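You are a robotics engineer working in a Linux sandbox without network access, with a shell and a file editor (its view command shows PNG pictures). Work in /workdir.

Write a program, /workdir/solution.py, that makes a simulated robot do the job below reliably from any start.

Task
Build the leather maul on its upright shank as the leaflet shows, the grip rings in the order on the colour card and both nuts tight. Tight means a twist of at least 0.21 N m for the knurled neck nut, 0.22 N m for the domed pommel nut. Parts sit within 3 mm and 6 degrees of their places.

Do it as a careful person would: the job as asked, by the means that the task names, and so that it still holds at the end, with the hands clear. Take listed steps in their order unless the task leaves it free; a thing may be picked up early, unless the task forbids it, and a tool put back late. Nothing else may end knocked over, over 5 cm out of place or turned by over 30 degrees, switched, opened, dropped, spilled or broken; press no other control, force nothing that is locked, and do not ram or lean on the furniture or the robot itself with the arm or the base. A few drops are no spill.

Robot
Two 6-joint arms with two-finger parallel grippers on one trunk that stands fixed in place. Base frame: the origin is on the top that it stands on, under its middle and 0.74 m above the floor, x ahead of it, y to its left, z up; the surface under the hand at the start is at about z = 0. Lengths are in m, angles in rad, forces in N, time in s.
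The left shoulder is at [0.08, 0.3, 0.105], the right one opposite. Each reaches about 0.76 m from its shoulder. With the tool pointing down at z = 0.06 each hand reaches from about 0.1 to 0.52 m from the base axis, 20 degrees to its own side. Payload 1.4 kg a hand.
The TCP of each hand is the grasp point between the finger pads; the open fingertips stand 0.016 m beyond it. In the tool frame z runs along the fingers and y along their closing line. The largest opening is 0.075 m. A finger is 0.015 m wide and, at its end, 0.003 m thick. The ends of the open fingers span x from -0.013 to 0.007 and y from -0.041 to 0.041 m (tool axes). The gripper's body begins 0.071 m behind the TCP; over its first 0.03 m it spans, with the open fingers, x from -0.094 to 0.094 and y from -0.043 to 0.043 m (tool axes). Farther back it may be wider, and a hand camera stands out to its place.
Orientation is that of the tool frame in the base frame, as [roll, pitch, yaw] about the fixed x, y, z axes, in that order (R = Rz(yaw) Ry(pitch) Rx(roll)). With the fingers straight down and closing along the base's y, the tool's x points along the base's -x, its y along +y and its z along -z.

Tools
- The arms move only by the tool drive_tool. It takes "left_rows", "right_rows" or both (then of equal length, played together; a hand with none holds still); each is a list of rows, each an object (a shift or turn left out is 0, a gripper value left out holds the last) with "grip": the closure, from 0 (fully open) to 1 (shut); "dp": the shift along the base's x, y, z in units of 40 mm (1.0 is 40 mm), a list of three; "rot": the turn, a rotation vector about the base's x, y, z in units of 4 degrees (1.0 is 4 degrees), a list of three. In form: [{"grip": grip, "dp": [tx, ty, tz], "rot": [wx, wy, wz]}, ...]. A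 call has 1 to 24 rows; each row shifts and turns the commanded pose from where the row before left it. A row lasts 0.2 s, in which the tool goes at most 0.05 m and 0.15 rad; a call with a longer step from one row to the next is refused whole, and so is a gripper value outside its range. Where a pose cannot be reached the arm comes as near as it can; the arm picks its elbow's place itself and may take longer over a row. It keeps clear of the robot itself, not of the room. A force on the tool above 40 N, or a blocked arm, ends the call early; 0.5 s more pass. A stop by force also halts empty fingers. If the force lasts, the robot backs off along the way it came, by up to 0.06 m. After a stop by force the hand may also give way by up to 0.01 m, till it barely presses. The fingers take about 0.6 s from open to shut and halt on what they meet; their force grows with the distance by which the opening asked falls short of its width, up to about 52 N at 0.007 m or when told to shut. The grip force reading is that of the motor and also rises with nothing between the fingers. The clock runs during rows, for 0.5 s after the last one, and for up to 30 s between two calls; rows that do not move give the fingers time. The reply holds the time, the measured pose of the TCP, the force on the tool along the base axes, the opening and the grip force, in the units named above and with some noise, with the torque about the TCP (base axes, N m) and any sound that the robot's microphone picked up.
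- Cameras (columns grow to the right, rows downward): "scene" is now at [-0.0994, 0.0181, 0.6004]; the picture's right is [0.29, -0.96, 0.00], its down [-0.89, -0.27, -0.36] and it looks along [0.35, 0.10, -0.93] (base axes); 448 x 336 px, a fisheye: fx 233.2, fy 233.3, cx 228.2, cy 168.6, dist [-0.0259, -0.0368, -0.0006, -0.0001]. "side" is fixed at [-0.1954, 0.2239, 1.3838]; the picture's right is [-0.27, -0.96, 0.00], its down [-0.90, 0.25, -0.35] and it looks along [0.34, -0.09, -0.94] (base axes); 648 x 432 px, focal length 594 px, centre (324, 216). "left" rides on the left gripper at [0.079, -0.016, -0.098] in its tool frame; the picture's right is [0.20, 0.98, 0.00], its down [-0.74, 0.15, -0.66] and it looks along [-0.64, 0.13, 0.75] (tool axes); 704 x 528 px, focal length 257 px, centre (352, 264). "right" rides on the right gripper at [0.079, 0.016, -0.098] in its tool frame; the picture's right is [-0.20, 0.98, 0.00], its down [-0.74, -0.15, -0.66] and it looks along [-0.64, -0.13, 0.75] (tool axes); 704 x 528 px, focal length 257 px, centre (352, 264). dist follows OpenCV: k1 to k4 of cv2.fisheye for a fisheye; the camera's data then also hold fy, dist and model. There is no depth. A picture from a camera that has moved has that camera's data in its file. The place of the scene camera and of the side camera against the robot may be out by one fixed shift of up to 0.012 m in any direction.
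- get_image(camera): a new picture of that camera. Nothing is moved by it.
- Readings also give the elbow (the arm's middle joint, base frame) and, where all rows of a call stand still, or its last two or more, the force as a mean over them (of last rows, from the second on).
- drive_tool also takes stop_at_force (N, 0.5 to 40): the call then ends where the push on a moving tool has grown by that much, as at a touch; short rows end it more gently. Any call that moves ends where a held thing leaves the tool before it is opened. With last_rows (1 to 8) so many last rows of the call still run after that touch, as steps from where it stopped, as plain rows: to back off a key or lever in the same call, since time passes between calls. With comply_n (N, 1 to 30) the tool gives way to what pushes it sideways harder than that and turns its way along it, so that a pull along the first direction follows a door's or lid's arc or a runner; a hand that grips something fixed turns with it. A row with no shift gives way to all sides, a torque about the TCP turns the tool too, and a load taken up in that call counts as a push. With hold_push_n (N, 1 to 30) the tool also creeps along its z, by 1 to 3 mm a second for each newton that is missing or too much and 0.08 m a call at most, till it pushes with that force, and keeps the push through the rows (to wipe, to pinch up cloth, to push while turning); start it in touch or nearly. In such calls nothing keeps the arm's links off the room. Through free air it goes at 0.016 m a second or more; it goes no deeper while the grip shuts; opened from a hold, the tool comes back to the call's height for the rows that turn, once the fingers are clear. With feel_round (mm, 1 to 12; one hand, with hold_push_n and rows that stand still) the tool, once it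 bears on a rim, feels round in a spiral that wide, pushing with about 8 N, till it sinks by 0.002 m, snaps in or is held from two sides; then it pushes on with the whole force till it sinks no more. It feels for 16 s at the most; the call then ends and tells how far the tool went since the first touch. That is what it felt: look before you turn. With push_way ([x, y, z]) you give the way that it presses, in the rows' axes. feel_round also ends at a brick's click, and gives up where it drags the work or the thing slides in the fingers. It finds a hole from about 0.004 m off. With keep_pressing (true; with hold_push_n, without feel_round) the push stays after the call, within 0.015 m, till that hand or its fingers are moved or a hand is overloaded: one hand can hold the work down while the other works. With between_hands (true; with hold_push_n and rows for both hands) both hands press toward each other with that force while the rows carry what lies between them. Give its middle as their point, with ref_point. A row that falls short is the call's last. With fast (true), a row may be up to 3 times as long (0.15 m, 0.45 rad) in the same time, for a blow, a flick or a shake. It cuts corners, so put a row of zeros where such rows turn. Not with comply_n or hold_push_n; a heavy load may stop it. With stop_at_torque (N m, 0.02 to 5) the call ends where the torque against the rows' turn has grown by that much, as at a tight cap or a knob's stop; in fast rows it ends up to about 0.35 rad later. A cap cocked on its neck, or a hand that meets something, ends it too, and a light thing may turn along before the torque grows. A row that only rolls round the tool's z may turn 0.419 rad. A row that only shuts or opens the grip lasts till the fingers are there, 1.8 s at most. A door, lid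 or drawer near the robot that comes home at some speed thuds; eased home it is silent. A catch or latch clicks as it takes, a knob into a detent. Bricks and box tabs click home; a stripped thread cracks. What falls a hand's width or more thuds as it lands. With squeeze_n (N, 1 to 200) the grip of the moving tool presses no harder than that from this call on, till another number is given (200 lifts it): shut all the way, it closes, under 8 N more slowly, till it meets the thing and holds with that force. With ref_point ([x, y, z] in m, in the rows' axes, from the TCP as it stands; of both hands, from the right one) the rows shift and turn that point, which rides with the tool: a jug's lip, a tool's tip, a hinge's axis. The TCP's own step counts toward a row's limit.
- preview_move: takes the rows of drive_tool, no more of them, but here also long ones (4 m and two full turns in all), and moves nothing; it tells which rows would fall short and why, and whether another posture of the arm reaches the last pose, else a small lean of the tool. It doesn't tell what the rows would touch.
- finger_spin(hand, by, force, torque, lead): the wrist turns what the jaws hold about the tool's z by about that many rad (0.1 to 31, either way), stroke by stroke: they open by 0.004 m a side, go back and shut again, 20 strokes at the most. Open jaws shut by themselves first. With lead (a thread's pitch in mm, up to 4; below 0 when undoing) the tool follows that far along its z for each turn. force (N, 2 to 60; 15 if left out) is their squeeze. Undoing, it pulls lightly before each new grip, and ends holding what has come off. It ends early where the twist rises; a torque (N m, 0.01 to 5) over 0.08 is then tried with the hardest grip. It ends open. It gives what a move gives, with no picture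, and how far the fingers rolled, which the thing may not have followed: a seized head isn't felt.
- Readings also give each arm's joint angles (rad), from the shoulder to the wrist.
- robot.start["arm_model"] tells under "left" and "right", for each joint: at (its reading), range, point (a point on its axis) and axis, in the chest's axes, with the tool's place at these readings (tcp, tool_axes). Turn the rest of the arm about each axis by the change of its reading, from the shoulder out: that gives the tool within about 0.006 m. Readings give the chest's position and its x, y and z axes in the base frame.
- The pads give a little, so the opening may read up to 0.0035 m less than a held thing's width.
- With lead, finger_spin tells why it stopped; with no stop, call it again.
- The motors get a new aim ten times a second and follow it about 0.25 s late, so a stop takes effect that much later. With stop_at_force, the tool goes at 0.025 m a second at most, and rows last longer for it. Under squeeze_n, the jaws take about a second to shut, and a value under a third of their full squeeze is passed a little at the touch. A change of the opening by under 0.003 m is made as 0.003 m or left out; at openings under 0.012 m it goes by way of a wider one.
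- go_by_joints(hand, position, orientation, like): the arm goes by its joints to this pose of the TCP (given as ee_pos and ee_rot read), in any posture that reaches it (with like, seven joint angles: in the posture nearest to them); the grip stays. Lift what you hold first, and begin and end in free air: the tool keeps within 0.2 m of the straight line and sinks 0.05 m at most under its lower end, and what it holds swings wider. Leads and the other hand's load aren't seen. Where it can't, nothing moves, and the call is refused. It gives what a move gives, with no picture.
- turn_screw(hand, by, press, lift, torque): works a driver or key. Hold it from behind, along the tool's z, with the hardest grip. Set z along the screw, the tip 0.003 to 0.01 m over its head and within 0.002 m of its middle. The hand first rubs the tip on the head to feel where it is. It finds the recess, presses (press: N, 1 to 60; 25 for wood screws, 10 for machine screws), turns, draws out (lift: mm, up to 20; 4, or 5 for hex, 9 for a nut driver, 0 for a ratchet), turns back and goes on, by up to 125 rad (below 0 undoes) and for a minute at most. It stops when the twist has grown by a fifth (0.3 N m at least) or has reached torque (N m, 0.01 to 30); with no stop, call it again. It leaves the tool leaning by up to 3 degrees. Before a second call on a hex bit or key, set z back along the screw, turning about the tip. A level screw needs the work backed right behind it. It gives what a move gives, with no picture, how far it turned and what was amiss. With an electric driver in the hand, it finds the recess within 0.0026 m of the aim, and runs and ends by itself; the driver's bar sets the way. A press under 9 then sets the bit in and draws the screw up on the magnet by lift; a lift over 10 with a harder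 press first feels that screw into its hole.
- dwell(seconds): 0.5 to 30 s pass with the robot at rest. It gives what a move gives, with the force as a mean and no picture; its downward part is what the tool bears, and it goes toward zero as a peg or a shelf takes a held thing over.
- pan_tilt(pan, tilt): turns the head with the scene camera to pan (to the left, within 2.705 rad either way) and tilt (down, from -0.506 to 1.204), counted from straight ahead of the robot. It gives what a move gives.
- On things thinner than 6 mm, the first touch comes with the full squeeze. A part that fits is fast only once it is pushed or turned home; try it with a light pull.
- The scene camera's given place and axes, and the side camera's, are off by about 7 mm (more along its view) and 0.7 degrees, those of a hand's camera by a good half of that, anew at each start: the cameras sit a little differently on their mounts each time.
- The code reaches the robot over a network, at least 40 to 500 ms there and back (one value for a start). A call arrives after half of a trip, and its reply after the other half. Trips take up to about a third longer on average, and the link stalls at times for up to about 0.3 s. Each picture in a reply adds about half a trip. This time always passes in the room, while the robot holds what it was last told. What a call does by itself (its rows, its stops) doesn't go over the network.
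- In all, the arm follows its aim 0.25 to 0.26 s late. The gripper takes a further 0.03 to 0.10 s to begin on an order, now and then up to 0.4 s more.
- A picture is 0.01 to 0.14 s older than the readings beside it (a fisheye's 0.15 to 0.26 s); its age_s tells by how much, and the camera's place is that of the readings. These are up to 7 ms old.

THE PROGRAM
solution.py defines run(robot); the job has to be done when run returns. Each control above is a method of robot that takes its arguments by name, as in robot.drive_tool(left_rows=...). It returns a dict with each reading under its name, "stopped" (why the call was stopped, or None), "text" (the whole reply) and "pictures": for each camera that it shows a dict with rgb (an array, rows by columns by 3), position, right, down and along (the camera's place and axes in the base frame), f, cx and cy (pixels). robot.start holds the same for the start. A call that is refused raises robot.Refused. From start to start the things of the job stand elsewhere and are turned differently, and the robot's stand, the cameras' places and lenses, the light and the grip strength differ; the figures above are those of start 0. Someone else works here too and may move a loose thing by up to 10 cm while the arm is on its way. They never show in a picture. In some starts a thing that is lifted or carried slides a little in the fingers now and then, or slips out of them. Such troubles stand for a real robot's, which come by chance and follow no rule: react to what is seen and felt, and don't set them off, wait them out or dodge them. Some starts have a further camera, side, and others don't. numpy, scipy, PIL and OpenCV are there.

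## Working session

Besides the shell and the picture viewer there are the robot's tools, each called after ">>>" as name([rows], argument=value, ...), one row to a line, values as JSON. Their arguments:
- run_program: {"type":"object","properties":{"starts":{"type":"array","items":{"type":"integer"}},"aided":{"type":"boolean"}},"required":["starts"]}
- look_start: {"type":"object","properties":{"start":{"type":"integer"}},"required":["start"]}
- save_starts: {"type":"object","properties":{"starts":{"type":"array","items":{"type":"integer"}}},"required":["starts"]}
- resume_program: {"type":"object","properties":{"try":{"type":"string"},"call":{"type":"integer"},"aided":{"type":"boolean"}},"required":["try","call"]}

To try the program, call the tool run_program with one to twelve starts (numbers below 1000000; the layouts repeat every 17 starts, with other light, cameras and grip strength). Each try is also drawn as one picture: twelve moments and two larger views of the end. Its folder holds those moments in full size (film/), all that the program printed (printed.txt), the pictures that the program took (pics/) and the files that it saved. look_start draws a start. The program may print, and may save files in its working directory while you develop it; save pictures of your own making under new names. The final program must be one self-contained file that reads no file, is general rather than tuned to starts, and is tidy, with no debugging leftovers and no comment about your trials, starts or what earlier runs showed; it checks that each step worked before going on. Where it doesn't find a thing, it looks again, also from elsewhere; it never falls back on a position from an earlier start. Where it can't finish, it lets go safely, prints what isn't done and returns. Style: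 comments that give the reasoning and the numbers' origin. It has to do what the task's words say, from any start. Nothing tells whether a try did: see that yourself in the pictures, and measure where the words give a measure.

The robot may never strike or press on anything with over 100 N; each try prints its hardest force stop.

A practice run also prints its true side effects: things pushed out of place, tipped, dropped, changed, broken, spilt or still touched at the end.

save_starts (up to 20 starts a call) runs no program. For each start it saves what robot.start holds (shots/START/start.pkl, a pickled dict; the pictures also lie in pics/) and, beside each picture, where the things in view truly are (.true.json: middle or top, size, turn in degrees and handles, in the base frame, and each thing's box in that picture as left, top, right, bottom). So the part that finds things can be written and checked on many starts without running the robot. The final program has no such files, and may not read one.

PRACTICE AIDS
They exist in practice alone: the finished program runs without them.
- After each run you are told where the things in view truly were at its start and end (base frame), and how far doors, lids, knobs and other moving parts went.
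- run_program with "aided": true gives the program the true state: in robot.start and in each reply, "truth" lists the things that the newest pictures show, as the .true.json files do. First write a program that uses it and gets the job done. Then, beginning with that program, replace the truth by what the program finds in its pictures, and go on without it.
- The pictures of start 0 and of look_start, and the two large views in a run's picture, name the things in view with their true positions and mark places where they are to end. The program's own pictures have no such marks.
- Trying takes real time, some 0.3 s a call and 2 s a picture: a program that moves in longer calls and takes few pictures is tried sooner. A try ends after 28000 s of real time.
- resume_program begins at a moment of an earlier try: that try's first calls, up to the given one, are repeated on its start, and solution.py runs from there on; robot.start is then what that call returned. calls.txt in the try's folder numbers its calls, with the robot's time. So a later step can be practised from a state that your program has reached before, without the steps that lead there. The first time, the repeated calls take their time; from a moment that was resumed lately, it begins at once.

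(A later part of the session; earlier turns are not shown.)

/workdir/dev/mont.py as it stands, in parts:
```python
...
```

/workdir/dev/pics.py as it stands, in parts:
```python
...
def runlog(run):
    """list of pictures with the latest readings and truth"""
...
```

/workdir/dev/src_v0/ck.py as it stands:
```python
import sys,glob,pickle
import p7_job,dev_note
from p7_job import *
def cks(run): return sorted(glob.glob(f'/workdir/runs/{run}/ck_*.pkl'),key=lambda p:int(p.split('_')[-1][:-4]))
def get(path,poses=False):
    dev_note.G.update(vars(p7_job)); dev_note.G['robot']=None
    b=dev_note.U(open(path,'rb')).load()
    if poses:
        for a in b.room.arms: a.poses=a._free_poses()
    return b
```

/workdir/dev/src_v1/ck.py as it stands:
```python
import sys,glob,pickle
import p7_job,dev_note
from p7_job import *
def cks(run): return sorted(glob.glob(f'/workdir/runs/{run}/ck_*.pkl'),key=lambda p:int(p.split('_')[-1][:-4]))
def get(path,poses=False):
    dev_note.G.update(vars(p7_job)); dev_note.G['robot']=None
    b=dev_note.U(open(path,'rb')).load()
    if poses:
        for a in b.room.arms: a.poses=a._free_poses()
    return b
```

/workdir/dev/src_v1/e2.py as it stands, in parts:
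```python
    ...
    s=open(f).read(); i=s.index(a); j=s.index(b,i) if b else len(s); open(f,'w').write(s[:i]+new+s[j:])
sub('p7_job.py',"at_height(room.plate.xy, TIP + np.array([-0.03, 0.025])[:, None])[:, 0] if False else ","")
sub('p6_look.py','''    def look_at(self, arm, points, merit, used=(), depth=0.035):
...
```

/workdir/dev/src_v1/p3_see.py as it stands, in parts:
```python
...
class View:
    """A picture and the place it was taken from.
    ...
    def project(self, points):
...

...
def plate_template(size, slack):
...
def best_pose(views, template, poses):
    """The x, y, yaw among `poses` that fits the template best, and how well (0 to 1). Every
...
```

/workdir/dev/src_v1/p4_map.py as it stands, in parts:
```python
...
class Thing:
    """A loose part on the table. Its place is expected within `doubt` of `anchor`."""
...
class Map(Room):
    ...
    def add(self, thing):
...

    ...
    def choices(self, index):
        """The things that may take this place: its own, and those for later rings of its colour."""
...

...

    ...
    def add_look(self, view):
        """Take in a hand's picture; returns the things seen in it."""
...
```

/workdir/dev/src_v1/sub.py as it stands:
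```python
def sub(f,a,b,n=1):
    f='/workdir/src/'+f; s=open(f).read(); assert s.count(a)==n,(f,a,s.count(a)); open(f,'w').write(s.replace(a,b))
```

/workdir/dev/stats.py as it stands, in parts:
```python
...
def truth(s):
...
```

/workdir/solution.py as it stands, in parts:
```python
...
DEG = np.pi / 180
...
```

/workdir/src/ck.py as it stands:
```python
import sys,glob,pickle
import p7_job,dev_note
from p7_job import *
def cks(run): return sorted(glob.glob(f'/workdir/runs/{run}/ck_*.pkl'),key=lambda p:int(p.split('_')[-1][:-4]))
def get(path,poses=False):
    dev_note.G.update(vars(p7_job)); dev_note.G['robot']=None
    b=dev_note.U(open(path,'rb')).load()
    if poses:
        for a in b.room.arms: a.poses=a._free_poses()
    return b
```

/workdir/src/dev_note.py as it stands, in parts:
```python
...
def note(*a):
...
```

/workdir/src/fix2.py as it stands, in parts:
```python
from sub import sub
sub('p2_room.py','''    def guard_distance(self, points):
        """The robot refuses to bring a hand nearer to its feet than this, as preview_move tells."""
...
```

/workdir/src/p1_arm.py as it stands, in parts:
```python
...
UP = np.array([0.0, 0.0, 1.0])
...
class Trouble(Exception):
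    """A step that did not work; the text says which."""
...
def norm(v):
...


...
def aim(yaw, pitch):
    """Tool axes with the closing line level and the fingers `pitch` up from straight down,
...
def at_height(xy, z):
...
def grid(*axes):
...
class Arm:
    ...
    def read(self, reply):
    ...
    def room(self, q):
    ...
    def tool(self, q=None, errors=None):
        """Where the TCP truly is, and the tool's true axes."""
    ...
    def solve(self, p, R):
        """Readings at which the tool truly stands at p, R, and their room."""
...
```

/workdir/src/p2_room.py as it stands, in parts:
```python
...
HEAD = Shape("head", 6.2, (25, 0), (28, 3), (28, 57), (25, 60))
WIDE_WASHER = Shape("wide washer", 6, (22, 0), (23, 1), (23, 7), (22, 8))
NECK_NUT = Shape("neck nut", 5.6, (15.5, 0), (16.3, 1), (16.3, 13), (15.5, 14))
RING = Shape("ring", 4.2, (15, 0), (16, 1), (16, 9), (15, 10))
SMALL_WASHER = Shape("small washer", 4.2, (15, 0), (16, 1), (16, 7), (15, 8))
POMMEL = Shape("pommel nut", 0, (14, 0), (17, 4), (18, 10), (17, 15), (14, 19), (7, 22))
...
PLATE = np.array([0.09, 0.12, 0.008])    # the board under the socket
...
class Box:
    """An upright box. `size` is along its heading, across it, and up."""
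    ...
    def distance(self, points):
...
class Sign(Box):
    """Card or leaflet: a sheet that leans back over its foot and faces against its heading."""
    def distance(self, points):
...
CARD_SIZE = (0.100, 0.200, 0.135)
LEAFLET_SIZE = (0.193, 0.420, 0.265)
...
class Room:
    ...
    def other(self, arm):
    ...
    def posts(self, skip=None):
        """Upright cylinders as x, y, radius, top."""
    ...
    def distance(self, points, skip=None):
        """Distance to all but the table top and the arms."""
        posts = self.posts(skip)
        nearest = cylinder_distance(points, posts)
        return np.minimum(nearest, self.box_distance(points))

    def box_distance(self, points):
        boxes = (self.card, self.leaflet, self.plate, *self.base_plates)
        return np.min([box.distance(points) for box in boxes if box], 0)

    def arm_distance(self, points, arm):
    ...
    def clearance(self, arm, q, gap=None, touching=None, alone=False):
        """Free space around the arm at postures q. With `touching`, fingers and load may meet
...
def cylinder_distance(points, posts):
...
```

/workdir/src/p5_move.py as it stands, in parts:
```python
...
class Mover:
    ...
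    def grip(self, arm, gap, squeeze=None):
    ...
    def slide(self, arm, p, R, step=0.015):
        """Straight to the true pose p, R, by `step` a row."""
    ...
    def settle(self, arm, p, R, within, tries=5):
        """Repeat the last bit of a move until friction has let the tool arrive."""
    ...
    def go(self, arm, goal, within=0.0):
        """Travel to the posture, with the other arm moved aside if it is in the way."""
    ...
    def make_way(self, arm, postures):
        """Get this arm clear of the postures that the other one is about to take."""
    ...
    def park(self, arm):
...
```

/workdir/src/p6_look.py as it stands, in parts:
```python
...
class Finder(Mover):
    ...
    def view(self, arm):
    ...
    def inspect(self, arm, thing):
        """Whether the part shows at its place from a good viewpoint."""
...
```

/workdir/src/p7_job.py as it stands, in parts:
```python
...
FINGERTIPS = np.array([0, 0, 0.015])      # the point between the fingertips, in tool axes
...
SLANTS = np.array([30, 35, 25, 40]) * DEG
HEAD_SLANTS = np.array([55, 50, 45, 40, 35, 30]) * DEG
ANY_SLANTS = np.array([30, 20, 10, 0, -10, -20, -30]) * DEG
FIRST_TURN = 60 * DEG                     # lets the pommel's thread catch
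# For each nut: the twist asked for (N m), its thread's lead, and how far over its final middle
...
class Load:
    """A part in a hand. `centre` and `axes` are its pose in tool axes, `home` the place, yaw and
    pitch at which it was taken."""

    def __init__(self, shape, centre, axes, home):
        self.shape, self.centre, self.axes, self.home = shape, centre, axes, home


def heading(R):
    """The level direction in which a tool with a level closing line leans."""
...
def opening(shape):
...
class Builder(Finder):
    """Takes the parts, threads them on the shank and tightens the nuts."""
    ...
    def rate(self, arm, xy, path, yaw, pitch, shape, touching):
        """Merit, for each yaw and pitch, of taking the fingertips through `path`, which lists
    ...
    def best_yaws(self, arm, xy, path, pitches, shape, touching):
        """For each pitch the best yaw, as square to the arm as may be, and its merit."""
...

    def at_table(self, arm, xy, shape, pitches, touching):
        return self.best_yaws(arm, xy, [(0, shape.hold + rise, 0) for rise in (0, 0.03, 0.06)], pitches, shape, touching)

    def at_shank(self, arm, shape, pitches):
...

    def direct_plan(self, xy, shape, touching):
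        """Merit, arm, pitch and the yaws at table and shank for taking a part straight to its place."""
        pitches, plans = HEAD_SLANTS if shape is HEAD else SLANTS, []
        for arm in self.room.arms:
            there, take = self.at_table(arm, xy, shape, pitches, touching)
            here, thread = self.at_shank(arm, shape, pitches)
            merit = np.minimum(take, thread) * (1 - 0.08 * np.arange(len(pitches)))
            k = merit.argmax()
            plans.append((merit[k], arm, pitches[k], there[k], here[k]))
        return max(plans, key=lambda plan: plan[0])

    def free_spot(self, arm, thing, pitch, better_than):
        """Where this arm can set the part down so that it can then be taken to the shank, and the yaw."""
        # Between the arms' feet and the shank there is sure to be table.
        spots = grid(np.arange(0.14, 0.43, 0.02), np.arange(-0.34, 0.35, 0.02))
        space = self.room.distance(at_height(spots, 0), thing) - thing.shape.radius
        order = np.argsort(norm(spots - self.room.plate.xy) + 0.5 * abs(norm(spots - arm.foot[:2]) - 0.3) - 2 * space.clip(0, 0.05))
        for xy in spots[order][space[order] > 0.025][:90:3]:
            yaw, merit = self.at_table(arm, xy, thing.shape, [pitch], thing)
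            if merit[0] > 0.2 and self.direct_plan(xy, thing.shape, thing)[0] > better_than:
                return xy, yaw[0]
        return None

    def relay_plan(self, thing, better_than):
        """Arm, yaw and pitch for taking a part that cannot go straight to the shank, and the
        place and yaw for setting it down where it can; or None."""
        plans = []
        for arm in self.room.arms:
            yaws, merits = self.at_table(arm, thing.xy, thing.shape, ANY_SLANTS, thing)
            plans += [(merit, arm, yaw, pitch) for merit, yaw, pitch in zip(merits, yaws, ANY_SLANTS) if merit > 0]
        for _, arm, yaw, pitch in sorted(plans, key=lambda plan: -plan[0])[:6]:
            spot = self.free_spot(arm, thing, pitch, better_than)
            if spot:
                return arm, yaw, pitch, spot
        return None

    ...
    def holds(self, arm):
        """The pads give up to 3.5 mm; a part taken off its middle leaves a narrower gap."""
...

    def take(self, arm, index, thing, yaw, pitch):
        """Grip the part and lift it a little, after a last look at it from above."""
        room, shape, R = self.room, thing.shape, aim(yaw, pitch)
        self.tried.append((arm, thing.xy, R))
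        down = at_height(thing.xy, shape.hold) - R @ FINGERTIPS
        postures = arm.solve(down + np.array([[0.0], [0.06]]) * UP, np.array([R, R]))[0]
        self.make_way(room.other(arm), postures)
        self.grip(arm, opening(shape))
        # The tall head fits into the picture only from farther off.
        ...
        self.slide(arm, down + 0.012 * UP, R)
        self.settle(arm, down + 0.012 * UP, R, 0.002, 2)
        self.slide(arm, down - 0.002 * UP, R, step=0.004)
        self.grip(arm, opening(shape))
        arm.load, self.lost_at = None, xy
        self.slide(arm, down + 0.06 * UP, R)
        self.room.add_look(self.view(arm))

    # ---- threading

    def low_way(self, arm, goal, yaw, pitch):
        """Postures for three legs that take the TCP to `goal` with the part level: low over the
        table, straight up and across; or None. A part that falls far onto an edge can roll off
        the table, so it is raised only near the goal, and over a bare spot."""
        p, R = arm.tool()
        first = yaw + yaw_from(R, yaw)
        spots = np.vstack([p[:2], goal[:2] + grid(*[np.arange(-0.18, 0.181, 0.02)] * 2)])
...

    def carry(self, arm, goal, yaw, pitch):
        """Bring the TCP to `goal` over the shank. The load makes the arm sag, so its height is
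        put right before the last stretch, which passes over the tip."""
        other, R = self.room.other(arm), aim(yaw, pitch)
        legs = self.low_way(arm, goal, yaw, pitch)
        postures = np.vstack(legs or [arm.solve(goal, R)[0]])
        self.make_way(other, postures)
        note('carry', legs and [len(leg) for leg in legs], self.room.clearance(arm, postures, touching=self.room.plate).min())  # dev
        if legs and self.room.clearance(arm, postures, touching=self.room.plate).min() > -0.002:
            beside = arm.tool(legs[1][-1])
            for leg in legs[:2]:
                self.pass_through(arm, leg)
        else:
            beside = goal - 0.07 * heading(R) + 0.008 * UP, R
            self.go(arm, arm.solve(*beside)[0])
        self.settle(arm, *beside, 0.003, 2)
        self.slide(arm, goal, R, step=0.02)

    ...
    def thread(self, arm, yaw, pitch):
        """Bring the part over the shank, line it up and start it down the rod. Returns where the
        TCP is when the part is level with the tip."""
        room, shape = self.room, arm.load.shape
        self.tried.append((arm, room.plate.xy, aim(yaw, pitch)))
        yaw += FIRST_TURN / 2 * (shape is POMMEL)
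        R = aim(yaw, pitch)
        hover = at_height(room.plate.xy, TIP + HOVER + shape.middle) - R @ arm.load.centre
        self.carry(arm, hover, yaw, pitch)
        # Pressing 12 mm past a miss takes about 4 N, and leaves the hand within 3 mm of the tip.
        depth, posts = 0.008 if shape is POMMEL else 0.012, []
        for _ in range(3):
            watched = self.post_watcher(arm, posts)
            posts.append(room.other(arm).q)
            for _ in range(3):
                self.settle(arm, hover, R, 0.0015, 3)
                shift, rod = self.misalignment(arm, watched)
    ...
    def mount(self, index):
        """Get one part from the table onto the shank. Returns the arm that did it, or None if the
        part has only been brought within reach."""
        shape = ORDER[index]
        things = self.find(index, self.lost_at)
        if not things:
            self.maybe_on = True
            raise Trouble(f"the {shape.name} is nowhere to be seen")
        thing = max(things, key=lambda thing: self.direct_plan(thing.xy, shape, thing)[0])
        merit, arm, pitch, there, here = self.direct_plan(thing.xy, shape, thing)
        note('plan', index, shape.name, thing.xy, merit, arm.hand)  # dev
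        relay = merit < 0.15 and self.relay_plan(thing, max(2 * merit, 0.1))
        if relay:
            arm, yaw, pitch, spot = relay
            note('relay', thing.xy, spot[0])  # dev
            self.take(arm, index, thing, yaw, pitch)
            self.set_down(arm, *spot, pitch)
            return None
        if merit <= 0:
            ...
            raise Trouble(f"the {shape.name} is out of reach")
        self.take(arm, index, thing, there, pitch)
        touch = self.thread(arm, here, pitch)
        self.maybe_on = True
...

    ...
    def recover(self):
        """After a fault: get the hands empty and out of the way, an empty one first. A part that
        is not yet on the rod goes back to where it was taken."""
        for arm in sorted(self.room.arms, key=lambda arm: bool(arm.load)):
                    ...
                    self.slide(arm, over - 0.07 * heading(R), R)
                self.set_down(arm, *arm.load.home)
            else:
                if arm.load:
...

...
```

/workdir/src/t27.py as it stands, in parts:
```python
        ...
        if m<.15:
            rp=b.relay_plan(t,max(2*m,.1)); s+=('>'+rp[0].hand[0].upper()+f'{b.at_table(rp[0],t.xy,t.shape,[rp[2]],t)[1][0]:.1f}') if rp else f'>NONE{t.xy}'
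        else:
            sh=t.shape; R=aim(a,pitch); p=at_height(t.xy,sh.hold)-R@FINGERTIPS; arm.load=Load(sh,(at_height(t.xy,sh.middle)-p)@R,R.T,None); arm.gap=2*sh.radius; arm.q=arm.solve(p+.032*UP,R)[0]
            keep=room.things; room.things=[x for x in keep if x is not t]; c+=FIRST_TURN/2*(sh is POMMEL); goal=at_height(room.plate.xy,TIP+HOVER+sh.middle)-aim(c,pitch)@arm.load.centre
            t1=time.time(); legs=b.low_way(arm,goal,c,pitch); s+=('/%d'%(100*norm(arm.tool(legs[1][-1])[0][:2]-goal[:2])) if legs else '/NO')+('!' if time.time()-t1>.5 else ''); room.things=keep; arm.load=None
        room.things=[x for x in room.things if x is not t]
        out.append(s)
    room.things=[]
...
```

```bash
cd /workdir/src; export OMP_NUM_THREADS=1; cat > t31.py <<'EOF'
import sys,glob,pickle,json,time
from p7_job import *
np.set_printoptions(precision=1,suppress=True,linewidth=200)
SH={'maul head':HEAD,'wide brass washer':WIDE_WASHER,'leather grip ring':RING,'small brass washer':SMALL_WASHER,'knurled neck nut':NECK_NUT,'domed pommel nut':POMMEL}
sys.path.insert(0,'/workdir/dev'); import stats
class Rb: pass
def load(n):
    r=Rb(); r.start=pickle.load(open(f'/workdir/shots/{n}/start.pkl','rb')); b=Builder(r); room=b.room; room.doubt=0; T=stats.truth(n); T=list(T.values()) if isinstance(T,dict) else T
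    for t in T:
        xy=np.array(t['centre'][:2])
        if t['name'] in SH: room.add(Thing(xy,SH[t['name']],.001))
        elif 'shank' in t['name']: room.plate=Box(xy,0,PLATE)
        elif 'card' in t['name']: room.card=Sign(xy,(t['yaw']+90)*DEG,CARD_SIZE)
        elif 'leaflet' in t['name']: room.leaflet=Sign(xy,(t['yaw']+90)*DEG,LEAFLET_SIZE)
    if not room.plate:
        v=View(r.start['pictures']['scene']); p,s=best_pose([v],plate_template(PLATE,.008),grid(np.arange(.2,.45,.008),np.arange(-.3,.31,.008),np.arange(-90,90,15)*DEG)); room.plate=Box(p[:2],p[2],PLATE)
    return b
if __name__=='__main__':
  P=np.arange(50,-61,-10)*DEG; print(P/DEG)
  for n in (0,2,5,9,11,12,16):
    b=load(n); room=b.room; room.built=.14
    for t in list(room.things):
        if t.shape is HEAD: continue
        keep=room.things; room.things=[x for x in keep if x.shape is not HEAD]
        if b.direct_plan(t.xy,t.shape,t)[0]<.15:
            for arm in room.arms:
                yaws=np.arctan2(*(t.xy-arm.foot[:2])[::-1])+np.arange(-180,180,6)*DEG
                m=b.rate(arm,t.xy,[(0,.003+r,0) for r in (0,.03,.06)],*grid(yaws,P).T,t.shape,t).reshape(len(yaws),-1)
                m2=b.rate(arm,t.xy,[(0,.003+r,0) for r in (0,.03)],*grid(yaws,P).T,t.shape,t).reshape(len(yaws),-1)
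                if m2.max()>-.5: print(n,t.shape.name[:4],'%.2f %.2f'%tuple(t.xy),arm.hand[0],m.max(0),(np.arange(-180,180,6))[m.argmax(0)],'low',m2.max(0))
        room.things=keep
EOF
python3 t31.py
```

```text
[ 50.  40.  30.  20.  10.   0. -10. -20. -30. -40. -50. -60.]
0 smal 0.14 -0.28 l [-0.6 -0.  -1.4 -1.4 -1.4 -1.4 -1.4 -1.2 -0.2 -0.  -1.  -2.1] [ -54  -42 -102 -108 -132 -138  -54  138  126  120  132  114] low [-0.6  0.2 -1.4 -1.4 -1.4 -1.4 -1.4 -0.7 -0.2 -0.  -1.  -2.1]
0 smal 0.14 -0.28 r [-2.4 -2.3 -2.5 -2.2 -1.7 -1.  -0.5 -0.   0.3  0.2 -0.7 -2.1] [-78 -84  90  -6 -30 -36 -42 -42 -36 -48  36   0] low [-2.3 -2.3 -2.5 -2.1 -1.7 -1.  -0.5 -0.   0.6  0.5 -0.7 -2.1]
2 ring 0.40 -0.04 l [-0.8 -1.2 -1.1 -0.6 -0.1 -0.7 -0.7 -0.7 -0.7 -0.7 -1.1 -2.1] [-84 -84 -66  42  30  84  90  96 -96 -96  96  96] low [-0.8 -1.  -1.1 -0.6  0.3 -0.5 -0.7 -0.7 -0.7 -0.7 -1.1 -2.1]
2 ring 0.40 -0.04 r [-0.7 -0.6 -0.5 -0.4 -0.1 -0.1 -0.6 -0.4 -0.4 -0.7 -0.7 -2.1] [  36   36  102  114  -30  -24  -90  -78  -84 -120 -114 -144] low [-0.7 -0.6 -0.4 -0.4 -0.1 -0.1 -0.6 -0.4 -0.4 -0.7 -0.7 -2.1]
5 neck 0.41 -0.05 l [-0.6 -0.3  0.   0.6 -1.4 -0.3 -0.1 -0.1 -0.2 -0.1 -0.7 -2.1] [ -54  -78   78   36 -114  108 -102 -102 -102  102  114  138] low [-0.6 -0.1  0.   0.6  0.1 -0.1 -0.  -0.  -0.  -0.1 -0.7 -2.1]
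5 neck 0.41 -0.05 r [-0.6  0.   0.2  0.4  0.9  0.3  0.5  0.2 -0.1 -0.2 -0.7 -2.2] [ -12   78   90  -30  -24  -96  -90 -102 -114 -120 -132 -144] low [-0.6  0.   0.3  0.4  0.9  0.5  0.5  0.2 -0.1 -0.2 -0.7 -2.2]
9 ring 0.41 0.02 l [-0.6 -0.3 -0.5 -0.6  0.4  0.1  0.  -0.1 -0.1 -0.6 -1.1 -2.1] [-60 -84 -96  72  66  78  84  90  90 126 132 144] low [-0.6 -0.2 -0.3 -0.6  0.4  0.5  0.2  0.1 -0.1 -0.6 -1.1 -2.1]
9 ring 0.41 0.02 r [-0.7 -0.3 -0.5 -0.6  0.1 -0.1 -0.2 -0.2 -0.1 -0.3 -0.7 -2.1] [  84   84   90  -78  -72  -90  -96  -96  -96  -96 -126   96] low [-0.7 -0.3 -0.4 -0.6  0.3  0.2  0.1 -0.  -0.  -0.3 -0.7 -2.1]
11 pomm 0.42 0.04 l [-0.6  0.  -0.   0.1  0.4  0.2  0.2  0.1  0.2 -0.2 -1.  -2.1] [-30 -84 -84  84   6  90  90  96  96 114 126 144] low [-0.6  0.1  0.1  0.1  0.4  0.5  0.4  0.3  0.3 -0.2 -1.  -2.1]
11 pomm 0.42 0.04 r [-0.7 -0.2 -0.6  0.1 -1.4 -0.4  0.   0.1  0.1 -0.  -0.7 -2.1] [  60   78   48  -60 -120 -114 -108 -102 -102 -114 -114 -138] low [-0.7 -0.2 -0.6  0.1 -0.2 -0.   0.1  0.2  0.1 -0.  -0.7 -2.1]
12 ring 0.14 -0.32 r [-2.6 -2.4 -2.6 -2.3 -1.7 -1.1 -0.7 -0.2  0.2  0.2 -0.7 -2.2] [ 78  84 -90  -6 -18 -36 -42 -42 -36 -42   0   0] low [-2.4 -2.4 -2.6 -2.2 -1.7 -1.1 -0.7 -0.2  0.4  0.7 -0.7 -2.2]
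16 ring 0.15 -0.37 r [-1.2 -0.7 -0.8 -0.7  0.2  0.5  0.7  0.7  0.5  0.2 -0.7 -2.2] [-66 -78 -84 -30 -36 -42 -36  66  66 -54 -12   0] low [-1.2 -0.7 -0.8 -0.7  0.2  0.5  0.7  0.9  0.9  0.7 -0.7 -2.2]
```

```bash
cd /workdir/src; ls ../runs/025_start36/pics | tail -8; ls ../runs/025_start36/pics | wc -l; cat ../dev/pics.py | head -30; python3 drops.py 02 | cut -c1-200 | head -20; grep -n "TROUBLE" ../runs/025_start36/notes.txt | cut -c1-160
```

```text
973_left.json
973_left.png
979_left.json
979_left.png
983_left.json
983_left.png
985_left.json
985_left.png
342
import json,cv2,numpy as np,glob
from mont import *
def pic(run,name):
    d=glob.glob(f'/workdir/runs/{run}*')[0] if not str(run).startswith('/') else run
    c=json.load(open(f'{d}/pics/{name}.json'))
    c={k:(np.array(v) if isinstance(v,list) else v) for k,v in c.items()}
    c['rgb']=cv2.cvtColor(cv2.imread(f'{d}/pics/{name}.png'),cv2.COLOR_BGR2RGB)
    return c
def proj(c,P):
    d=np.asarray(P)-c['position']; x,y,z=d@c['right'],d@c['down'],d@c['along']
    return np.stack([c['cx']+c['f']*x/z,c['cy']+c['f']*y/z],-1)
import pickle,os
def runlog(run):
    """list of pictures with the latest readings and truth"""
    d=sorted(glob.glob(f'/workdir/runs/{run}_*'))[0]; log=pickle.load(open(d+'/log.pkl','rb'))
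    files=sorted([f for f in glob.glob(d+'/pics/*.png') if not os.path.basename(f).startswith('000')],key=lambda f:int(os.path.basename(f).split('_')[0]))
    files=files[len(files)-sum(len(r['pictures']) for n,kw,r in log[1:]):]
    out=[]; st=log[0][2]
    for n,kw,r in log[1:]:
        if 'left_ee_pos' in r: st=r
        for cam,p in r['pictures'].items():
            f=files.pop(0); assert cam in f
            p=dict(p,cam=cam,file=f,st=st,truth=r.get('truth')); out.append(p)
    return log,out
def rgb(p): return cv2.cvtColor(cv2.imread(p['file']),cv2.COLOR_BGR2RGB)
/020_start3 704 domed pommel nut hand at [ 0.328 -0.004  0.25 ] False -> None None
/020_start3 709 domed pommel nut hand at [ 0.325 -0.008  0.253] False -> None None
/020_start3 714 domed pommel nut hand at [ 0.328 -0.002  0.249] False -> None None
/020_start3 719 domed pommel nut hand at [ 0.327 -0.004  0.25 ] False -> None None
/020_start3 729 domed pommel nut hand at [ 0.327 -0.007  0.253] False -> None None
/020_start3 734 domed pommel nut hand at [ 0.328 -0.004  0.25 ] False -> None None
/020_start3 739 domed pommel nut hand at [ 0.325 -0.005  0.251] False -> None None
/020_start3 744 domed pommel nut hand at [ 0.324 -0.006  0.251] False -> None None
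/020_start3 749 domed pommel nut hand at [ 0.33  -0.003  0.247] False -> None None
/020_start3 754 domed pommel nut hand at [ 0.325 -0.006  0.25 ] False -> None None
/021_start0 263 wide brass washer hand at [0.28  0.061 0.107] False -> None None
/023_start0 94 wide brass washer hand at [0.233 0.39  0.053] False -> None None
/023_start0 680 domed pommel nut hand at [0.133 0.046 0.158] False -> (array([0.12 , 0.066, 0.011]), 0) (array([0.12 , 0.066, 0.011]), 0)
023_start19 322 leather grip ring hand at [0.206 0.05  0.07 ] False -> (array([0.223, 0.075, 0.005]), 0) (array([0.223, 0.075, 0.005]), 0)
023_start19 336 leather grip ring hand at [0.211 0.068 0.062] False -> None None
023_start19 531 leather grip ring hand at [0.269 0.048 0.25 ] True -> (array([0.268, 0.028, 0.005]), 0) (array([0.268, 0.028, 0.005]), 0)
024_start38 289 wide brass washer hand at [0.329 0.217 0.118] False -> (array([0.336, 0.206, 0.086]), 6) (array([0.337, 0.207, 0.086]), 7)
024_start38 294 wide brass washer hand at [0.32  0.218 0.116] False -> None None
024_start38 299 wide brass washer hand at [0.321 0.22  0.116] False -> None None
024_start38 306 wide brass washer hand at [0.321 0.219 0.116] False -> None None
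177:[697s #404] TROUBLE the left arm was stopped (stopped in row 6 (left hand): the held thing left the tool; the commanded pose is now the measured one)
282:[973s #575] TROUBLE the left arm was stopped on its way (stopped in row 14 (left hand): the held thing left the tool; the commanded pose is now the measured
290:[1007s #589] TROUBLE the ring is no longer where it was
298:[1047s #605] TROUBLE the ring is no longer where it was
306:[1085s #621] TROUBLE the ring is no longer where it was
312:[1109s #633] TROUBLE the ring is no longer where it was
320:[1136s #647] TROUBLE the ring is no longer where it was
328:[1172s #662] TROUBLE the ring is no longer where it was
379:[1413s #763] TROUBLE the ring is nowhere to be seen
386:[1433s #774] TROUBLE the ring is not on the shank
436:[1598s #857] TROUBLE the ring does not go on the shank
460:[1713s #909] TROUBLE the ring is no longer where it was
466:[1737s #920] TROUBLE the ring is no longer where it was
```

```bash
cd /workdir/src; export OMP_NUM_THREADS=1; cat > t32.py <<'EOF'
from ck import *
sys.path.insert(0,'/workdir/dev'); import pics
np.set_printoptions(precision=3,suppress=True,linewidth=200)
def views(run,a,z,b):
    log,P=pics.runlog(run) if False else (None,None)
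    import json,os
    out=[]
    for f in sorted(glob.glob(f'/workdir/runs/{run}/pics/*.png'),key=lambda f:int(os.path.basename(f).split('_')[0])):
        n,cam=os.path.basename(f)[:-4].split('_')
        if a<=int(n)<=z and cam in('left','right'):
            c=json.load(open(f[:-4]+'.json')); c['rgb']=cv2.cvtColor(cv2.imread(f),cv2.COLOR_BGR2RGB)
            v=View(c,b.room.arms[cam=='right'],b.room.table_colour); v.rgb=c['rgb']; v.n=int(n); out.append(v)
    return out
if __name__=='__main__':
    L=cks('025_start36'); b=get([p for p in L if int(p.split('_')[-1][:-4])>570][0])
    V=views('025_start36',576,665,b); T=[]
    for v in V[:18]:
        u,w=v.project(np.array([.221,.164,.016])).astype(int)
        im=cv2.getRectSubPix(v.rgb,(110,110),(float(u),float(w))); im=cv2.resize(im,(220,220),interpolation=cv2.INTER_CUBIC)
        cv2.putText(im,f'{v.n}{v.arm.hand[0]}',(2,14),0,.5,(255,255,0)); T.append(im)
    while len(T)%6: T.append(T[0]*0)
    cv2.imwrite('/workdir/view/a.png',np.vstack([np.hstack(T[i:i+6]) for i in range(0,len(T),6)])[...,::-1])
EOF
python3 t32.py
```

```text
(no output)
```

View /workdir/view/a.png

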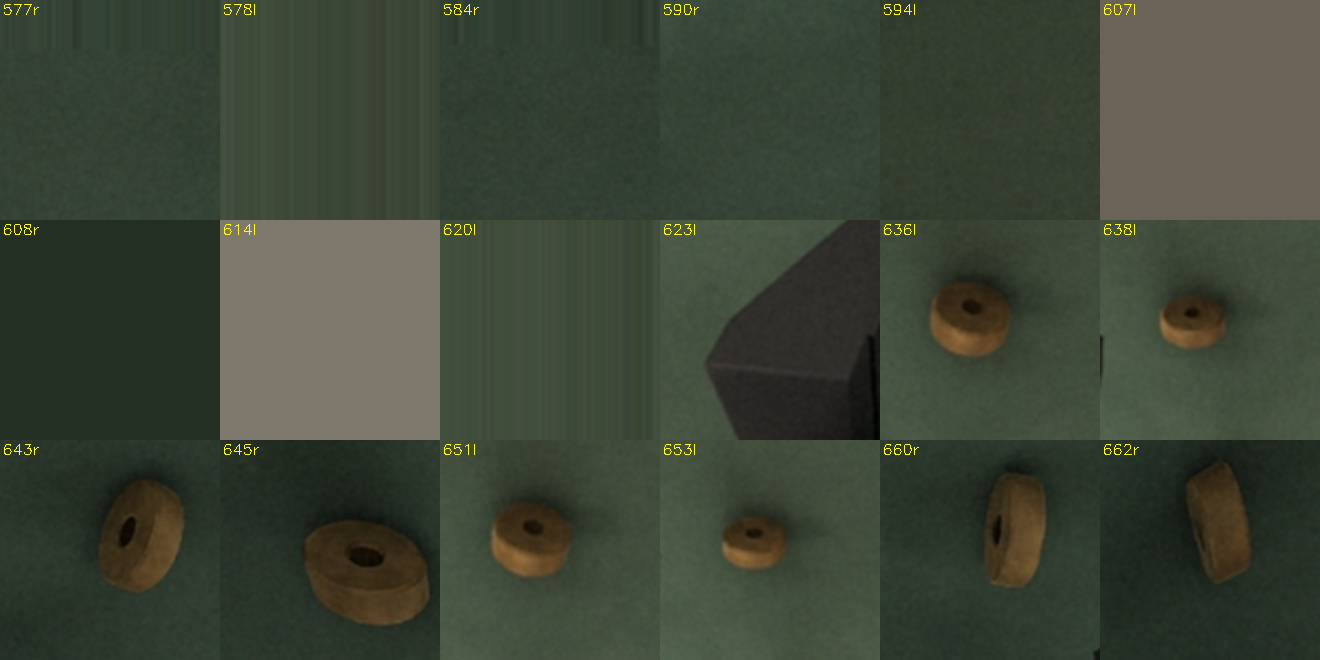

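```bash
cd /workdir/src; sed -n 272,330p ../runs/025_start36/notes.txt | cut -c1-170
```

```text
[950s #563] let go 0
[952s #564] checkpoint on
[952s #565]    rise 0.5 0.887 this view 0.5 0.887
[952s #565] checkpoint 10
[952s #565] assigned [0. 4. 1. 0.]
[952s #565] plan 10 ring [0.12 0.24] -0.11 right
[952s #565] relay [0.12 0.24] [0.2  0.04]
[963s #571] take ring left 5 -30 off [ 1.74 -1.08  2.39] map [0.15 0.27]
[966s #573] gap 30.9
[973s #575]    ! drive_tool stopped in row 14 (left hand): the held thing left the tool; the commanded pose is now the measured one
[973s #575] TROUBLE the left arm was stopped on its way (stopped in row 14 (left hand): the held thing left the tool; the commanded pose is now the measured one)
[973s #575] checkpoint 10
[979s #578] assign [25.  4.  1.  0.]
[984s #580] scan left 1 of 3
[984s #580] assign [25.  4.  1.  0.]
[987s #582] scan left 1 of 4
[987s #582] assigned [3. 4. 1. 0.]
[987s #582] plan 10 ring [0.21 0.17] 0.992 right
[1007s #589] TROUBLE the ring is no longer where it was
[1007s #589] checkpoint 10
[1018s #593] assign [25.  4.  1.  0.]
[1023s #595] scan left 1 of 3
[1023s #595] assign [25.  4.  1.  0.]
[1026s #597] scan left 1 of 4
[1026s #597] assigned [5. 4. 1. 0.]
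[1026s #597] plan 10 ring [0.21 0.16] 0.945 right
[1047s #605] TROUBLE the ring is no longer where it was
[1047s #605] checkpoint 10
[1057s #609] assign [25.  4.  1.  0.]
[1062s #611] scan left 1 of 3
[1062s #611] assign [25.  4.  1.  0.]
[1064s #613] scan left 1 of 4
[1064s #613] assigned [2. 4. 1. 0.]
[1064s #613] plan 10 ring [0.21 0.17] 0.945 right
[1085s #621] TROUBLE the ring is no longer where it was
[1085s #621] checkpoint 10
[1096s #625] assign [25.  4.  1.  0.]
[1101s #627] scan left 2 of 4
[1101s #627] assigned [4. 4. 1. 0.]
[1101s #627] plan 10 ring [0.21 0.16] 0.89 left
[1109s #633] TROUBLE the ring is no longer where it was
[1109s #633] checkpoint 10
[1118s #637] assign [25.  4.  1.  0.]
[1124s #639] scan left 1 of 3
[1124s #639] assign [25.  4.  1.  0.]
[1126s #641] scan left 1 of 4
[1126s #641] assigned [1. 4. 1. 0.]
[1126s #641] plan 10 ring [0.21 0.17] 0.89 left
[1136s #647] TROUBLE the ring is no longer where it was
[1136s #647] checkpoint 10
[1141s #650] assign [25.  4.  1.  0.]
[1146s #652] scan left 1 of 3
[1146s #652] assign [25.  4.  1.  0.]
[1149s #654] scan left 1 of 4
[1149s #654] assigned [1. 4. 1. 0.]
[1149s #654] plan 10 ring [0.21 0.17] 0.89 right
[1172s #662] TROUBLE the ring is no longer where it was
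[1172s #662] checkpoint 10
[1184s #666] assign [25.  4.  1.  0.]
```

```bash
cd /workdir/src; export OMP_NUM_THREADS=1; cp -r /workdir/src /workdir/dev/src_v2; cat > fix3.py <<'EOF'
from sub import sub
F='p7_job.py'
sub(F,'''ANY_SLANTS = np.array([30, 20, 10, 0, -10, -20, -30]) * DEG
''','''ANY_SLANTS = np.arange(30, -41, -10) * DEG
LIFT = 0.035                              # takes a part or a finger over the tallest flat part
''')
sub(F,'''    def at_table(self, arm, xy, shape, pitches, touching):
        return self.best_yaws(arm, xy, [(0, shape.hold + rise, 0) for rise in (0, 0.03, 0.06)], pitches, shape, touching)
''','''    def at_table(self, arm, xy, thing, pitches):
        floor = self.room.floor(xy, thing.shape)
        path = [(0, floor + thing.shape.hold + rise, 0) for rise in (0, LIFT / 2, LIFT)]
        return self.best_yaws(arm, xy, path, pitches, thing.shape, thing)
''')
sub(F,'''    def direct_plan(self, xy, shape, touching):
        """Merit, arm, pitch and the yaws at table and shank for taking a part straight to its place."""
        pitches, plans = HEAD_SLANTS if shape is HEAD else SLANTS, []
        for arm in self.room.arms:
            there, take = self.at_table(arm, xy, shape, pitches, touching)
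            here, thread = self.at_shank(arm, shape, pitches)
''','''    def direct_plan(self, thing, xy):
        """Merit, arm, pitch and the yaws at table and shank for taking a part from xy straight to its place."""
        pitches, plans = HEAD_SLANTS if thing.shape is HEAD else SLANTS, []
        for arm in self.room.arms:
            there, take = self.at_table(arm, xy, thing, pitches)
            here, thread = self.at_shank(arm, thing.shape, pitches)
''')
sub(F,'''        order = np.argsort(norm(spots - self.room.plate.xy) + 0.5 * abs(norm(spots - arm.foot[:2]) - 0.3) - 2 * space.clip(0, 0.05))
        for xy in spots[order][space[order] > 0.025][:90:3]:
            yaw, merit = self.at_table(arm, xy, thing.shape, [pitch], thing)
            if merit[0] > 0.2 and self.direct_plan(xy, thing.shape, thing)[0] > better_than:
                return xy, yaw[0]
        return None
''','''        order = np.argsort(norm(spots - thing.xy) - 2 * space.clip(0, 0.05))
        best = better_than, None
        for xy in spots[order][space[order] > 0.025][:150:2]:
            yaw, merit = self.at_table(arm, xy, thing, [pitch])
            if merit[0] > 0.2:
                best = max(best, (self.direct_plan(thing, xy)[0], (xy, yaw[0])), key=lambda item: item[0])
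            if best[0] > 0.5:
                break
        return best[1]
''')
sub(F,'''self.at_table(arm, thing.xy, thing.shape, ANY_SLANTS, thing)''','''self.at_table(arm, thing.xy, thing, ANY_SLANTS)''')
old=open(F).read()
a=old.index('    def take(self'); b=old.index('    # ---- threading')
sub(F,old[a:b],'''    def forget(self, thing):
        self.room.things, self.lost_at = [t for t in self.room.things if t is not thing], thing.xy

    def look_again(self, arm, index, thing, yaw, pitch):
        """Where a last look from above shows the part. That sighting shares most of its errors
        with the posture in which the part is then taken."""
        room, shape, R = self.room, thing.shape, aim(yaw, pitch)
        postures, joint_room = arm.solve(at_height(thing.xy, shape.hold + 0.06) - R @ FINGERTIPS, R)
        self.grip(arm, opening(shape))
        # The tall head fits into the picture only from farther off.
        direct = shape is not HEAD and joint_room > 0.05 and room.clearance(arm, postures, alone=True) > 0.004
        if direct:
            self.go(arm, postures)
        else:
            self.park(room.other(arm))
        if not (direct and thing in room.add_look(self.view(arm)) or self.inspect(arm, thing)):
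            self.forget(thing)
            raise Trouble(f"the {shape.name} is no longer where it was")
        if thing not in room.choices(index):
            raise Trouble(f"from close by that is not the {shape.name} wanted")
        if self.rate(arm, thing.xy, [(0, shape.hold, 0)], yaw, pitch, shape, thing) < -0.2:
            raise Trouble(f"something has come in the way beside the {shape.name}")
        return thing.sightings[-1].xy

    def take(self, arm, thing, yaw, pitch, index=None):
        """Grip the part and lift it a little; with its `index`, after making sure of it."""
        room, shape, R = self.room, thing.shape, aim(yaw, pitch)
        self.tried.append((arm, thing.xy, R))
        xy = thing.xy if index is None else self.look_again(arm, index, thing, yaw, pitch)
        floor = room.floor(xy, shape)
        centre, down = at_height(xy, floor + shape.middle), at_height(xy, floor + shape.hold) - R @ FINGERTIPS
        postures = arm.solve(down + np.array([[0], [LIFT]]) * UP, np.array([R, R]))[0]
        self.make_way(room.other(arm), postures)
        if arm.gap > opening(shape) + 0.003:
            self.grip(arm, opening(shape))
        self.go(arm, postures[1], within=0.25)
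        self.slide(arm, down + 0.025 * UP, R)
        self.settle(arm, down + 0.025 * UP, R, 0.002, 2)
        self.slide(arm, down, R, step=0.008)
        # The fingertips are to touch the table; pressed on harder, they would jam as they shut.
        for _ in range(3):
            if arm.force[2] < 4:
                self.settle(arm, down, R, 0.001, 1)
        note('take', shape.name, arm.hand, round(yaw / DEG), round(pitch / DEG), 'off', (arm.tool()[0] - down) * 1e3, 'map', (thing.xy - centre[:2]) * 1e3)  # dev
        if arm.tool()[0][2] > down[2] + 0.004:
            raise Trouble(f"the fingers do not get down beside the {shape.name}")
        self.forget(thing)
        self.grip(arm, 0, squeeze=45 if shape is HEAD else 30)
        p, R = arm.tool()
        arm.load = Load(shape, (centre - p) @ R * [1, 0, 1], R.T, (thing, yaw, pitch))
        if not self.holds(arm):
            arm.load = None
            raise Trouble(f"the fingers did not close on the {shape.name}")
        self.slide(arm, p + (LIFT + 0.005) * UP, R)
        note('gap', arm.gap * 1e3)  # dev
        if not self.holds(arm):
            raise Trouble(f"the {shape.name} did not stay in the fingers")

    def set_down(self, arm, xy, yaw, pitch):
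        """Stand the part on the table, and look at it there."""
        shape, R = arm.load.shape, aim(yaw, pitch)
        down = at_height(xy, shape.middle) - R @ arm.load.centre
        self.make_way(self.room.other(arm), arm.solve(down, R)[0][None])
        self.carry(arm, down + LIFT * UP, yaw, pitch, 0)
        self.slide(arm, down + 0.012 * UP, R)
        self.settle(arm, down + 0.012 * UP, R, 0.002, 2)
        self.slide(arm, down - 0.002 * UP, R, step=0.004)
        self.grip(arm, opening(shape))
        arm.load, self.lost_at = None, xy
        self.slide(arm, down + LIFT * UP, R)

''')
sub(F,'''    def carry(self, arm, goal, yaw, pitch):
        """Bring the TCP to `goal` over the shank. The load makes the arm sag, so its height is
        put right before the last stretch, which passes over the tip."""''','''    def carry(self, arm, goal, yaw, pitch, back):
        """Bring the TCP to `goal`, failing a low way from `back` before it. The load makes the arm
        sag, so its height is put right before the last stretch, which may pass over the tip."""''')
sub(F,'goal - 0.07 * heading(R) + 0.008 * UP, R','goal - back * heading(R) + 0.008 * UP, R')
sub(F,'self.carry(arm, hover, yaw, pitch)','self.carry(arm, hover, yaw, pitch, 0.07)')
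sub(F,'''self.direct_plan(thing.xy, shape, thing)[0])
        merit, arm, pitch, there, here = self.direct_plan(thing.xy, shape, thing)''','''self.direct_plan(thing, thing.xy)[0])
        merit, arm, pitch, there, here = self.direct_plan(thing, thing.xy)''')
sub(F,'self.take(arm, index, thing, yaw, pitch)','self.take(arm, thing, yaw, pitch, index)')
sub(F,'self.take(arm, index, thing, there, pitch)','self.take(arm, thing, there, pitch, index)')
sub(F,'''                self.set_down(arm, *arm.load.home)
''','''                thing, yaw, pitch = arm.load.home
                self.set_down(arm, *self.free_spot(arm, thing, pitch, 0) or (thing.xy, yaw), pitch)
''')
sub(F,'''`home` the place, yaw and
    pitch at which it was taken."""''','''`home` the thing that it
    was on the table, and the yaw and pitch at which it was taken."""''')
sub(F,'is not yet on the rod goes back to where it was taken.','is not yet on the rod goes back on the table.')
F='p2_room.py'
sub(F,'''        posts = self.posts(skip)
        nearest = cylinder_distance(points, posts)
        return np.minimum(nearest, self.box_distance(points))

    def box_distance(self, points):
        boxes = (self.card, self.leaflet, self.plate, *self.base_plates)
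        return np.min([box.distance(points) for box in boxes if box], 0)
''','''        under = self.plate if skip in self.things and self.floor(skip.xy, skip.shape) else None
        return np.minimum(cylinder_distance(points, self.posts(skip)), self.box_distance(points, under))

    def box_distance(self, points, skip=None):
        boxes = (self.card, self.leaflet, self.plate, *self.base_plates)
        return np.min([box.distance(points) for box in boxes if box not in (None, skip)], 0)

    def floor(self, xy, shape):
        """The height at which a part at xy lies, if only with its rim."""
        return PLATE[2] * (self.plate.distance(at_height(xy, 0)) < shape.radius - 0.005)
''')
EOF
python3 fix3.py
sed -i 's/b.direct_plan(t.xy,t.shape,t)/b.direct_plan(t,t.xy)/; s/b.at_table(rp\[0\],t.xy,t.shape,\[rp\[2\]\],t)/b.at_table(rp[0],t.xy,t,[rp[2]])/' t27.py
python3 - <<'EOF'
s=open('/workdir/src/t27.py').read()
s=s.replace("""        else:
            sh=t.shape""","""        if m<.15 and rp:
            arm,a,pitch,(xy,c)=rp; sh=t.shape; R=aim(a,pitch); p=at_height(t.xy,sh.hold)-R@FINGERTIPS; arm.load=Load(sh,(at_height(t.xy,sh.middle)-p)@R,R.T,None); arm.gap=2*sh.radius; arm.q=arm.solve(p+.032*UP,R)[0]
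            keep=room.things; room.things=[x for x in keep if x is not t]; goal=at_height(xy,LIFT+sh.middle)-aim(c,pitch)@arm.load.centre
            legs=b.low_way(arm,goal,c,pitch); s+=f'[p{pitch/DEG:.0f} {xy.round(2)} y{a/DEG:.0f}>{c/DEG:.0f} m{b.direct_plan(t,xy)[0]:.1f} {legs and [len(l) for l in legs]}]'; room.things=keep; arm.load=None
        elif m>=.15:
            sh=t.shape""")
s=s.replace("out.append(s)","out.append(s) if m<.45 or 'NO' in s else 0")
open('/workdir/src/t27.py','w').write(s)
EOF
(python3 t27.py 0 1 2 3 4 5 6 7 8 > /tmp/a.txt 2>&1 & python3 t27.py 9 10 11 12 13 14 15 16 > /tmp/b.txt 2>&1; wait); cat /tmp/a.txt /tmp/b.txt | cut -c1-250
```

```text
0 [0.28 0.07] 2 rL0.3/8 sL-0.0>R0.5[p-40 [ 0.18 -0.26] y-26>-52 m0.9 [5, 1, 1]] |l55/110 |l55/110 1s
1 [0.28 0.03] 0 |l55/110 |l55/110 1s
2 [0.34 0.  ] 2 rR0.4/10 rR-0.4>L0.2[p10 [ 0.28 -0.12] y-3>-62 m0.9 [12, 1, 1]] |l55/110 |l55/110 1s
3 [0.35 0.01] 0 |l55/110 |l55/110 1s
4 [0.33 0.21] 0 |l55/110 |l55/100 1s
5 [0.34 0.01] 1 nL0.1>R0.8[p10 [ 0.42 -0.08] y15>31 m0.9 [4, 1, 1]] |l55/110 |l55/110 1s
6 [0.33 0.  ] 0 |l55/110 |l55/110 1s
7 [0.34 0.01] 0 |l55/110 |l55/110 1s
8 [ 0.33 -0.19] 0 |r55/110 |r55/105 1s
9 [0.34 0.02] 2 rL0.5/NO rR-0.2>L0.3[p10 [0.42 0.12] y24>-48 m0.8 [4, 13, 3]] |l55/110 |l55/110 1s
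10 [0.3  0.06] 0 |l55/110 |l55/110 1s
11 [0.34 0.01] 1 pL0.0>L0.4[p0 [0.42 0.14] y41>-66 m0.7 None] |l55/110 |l55/110 1s
12 [0.34 0.01] 1 rL-0.9>R0.5[p-40 [ 0.18 -0.28] y-52>-61 m0.7 [3, 1, 1]] |l55/110 |l55/110 1s
13 [ 0.33 -0.19] 0 |r55/110 |r55/105 1s
14 [0.33 0.21] 0 |l55/110 |l55/100 1s
15 [0.32 0.  ] 0 |l55/110 |l55/110 1s
16 [ 0.28 -0.14] 2 rR-0.5>R0.9[p-20 [ 0.22 -0.34] y-72>-49 m0.7 [5, 1, 1]] pR0.4/10 |r55/110 |r55/100 1s
```

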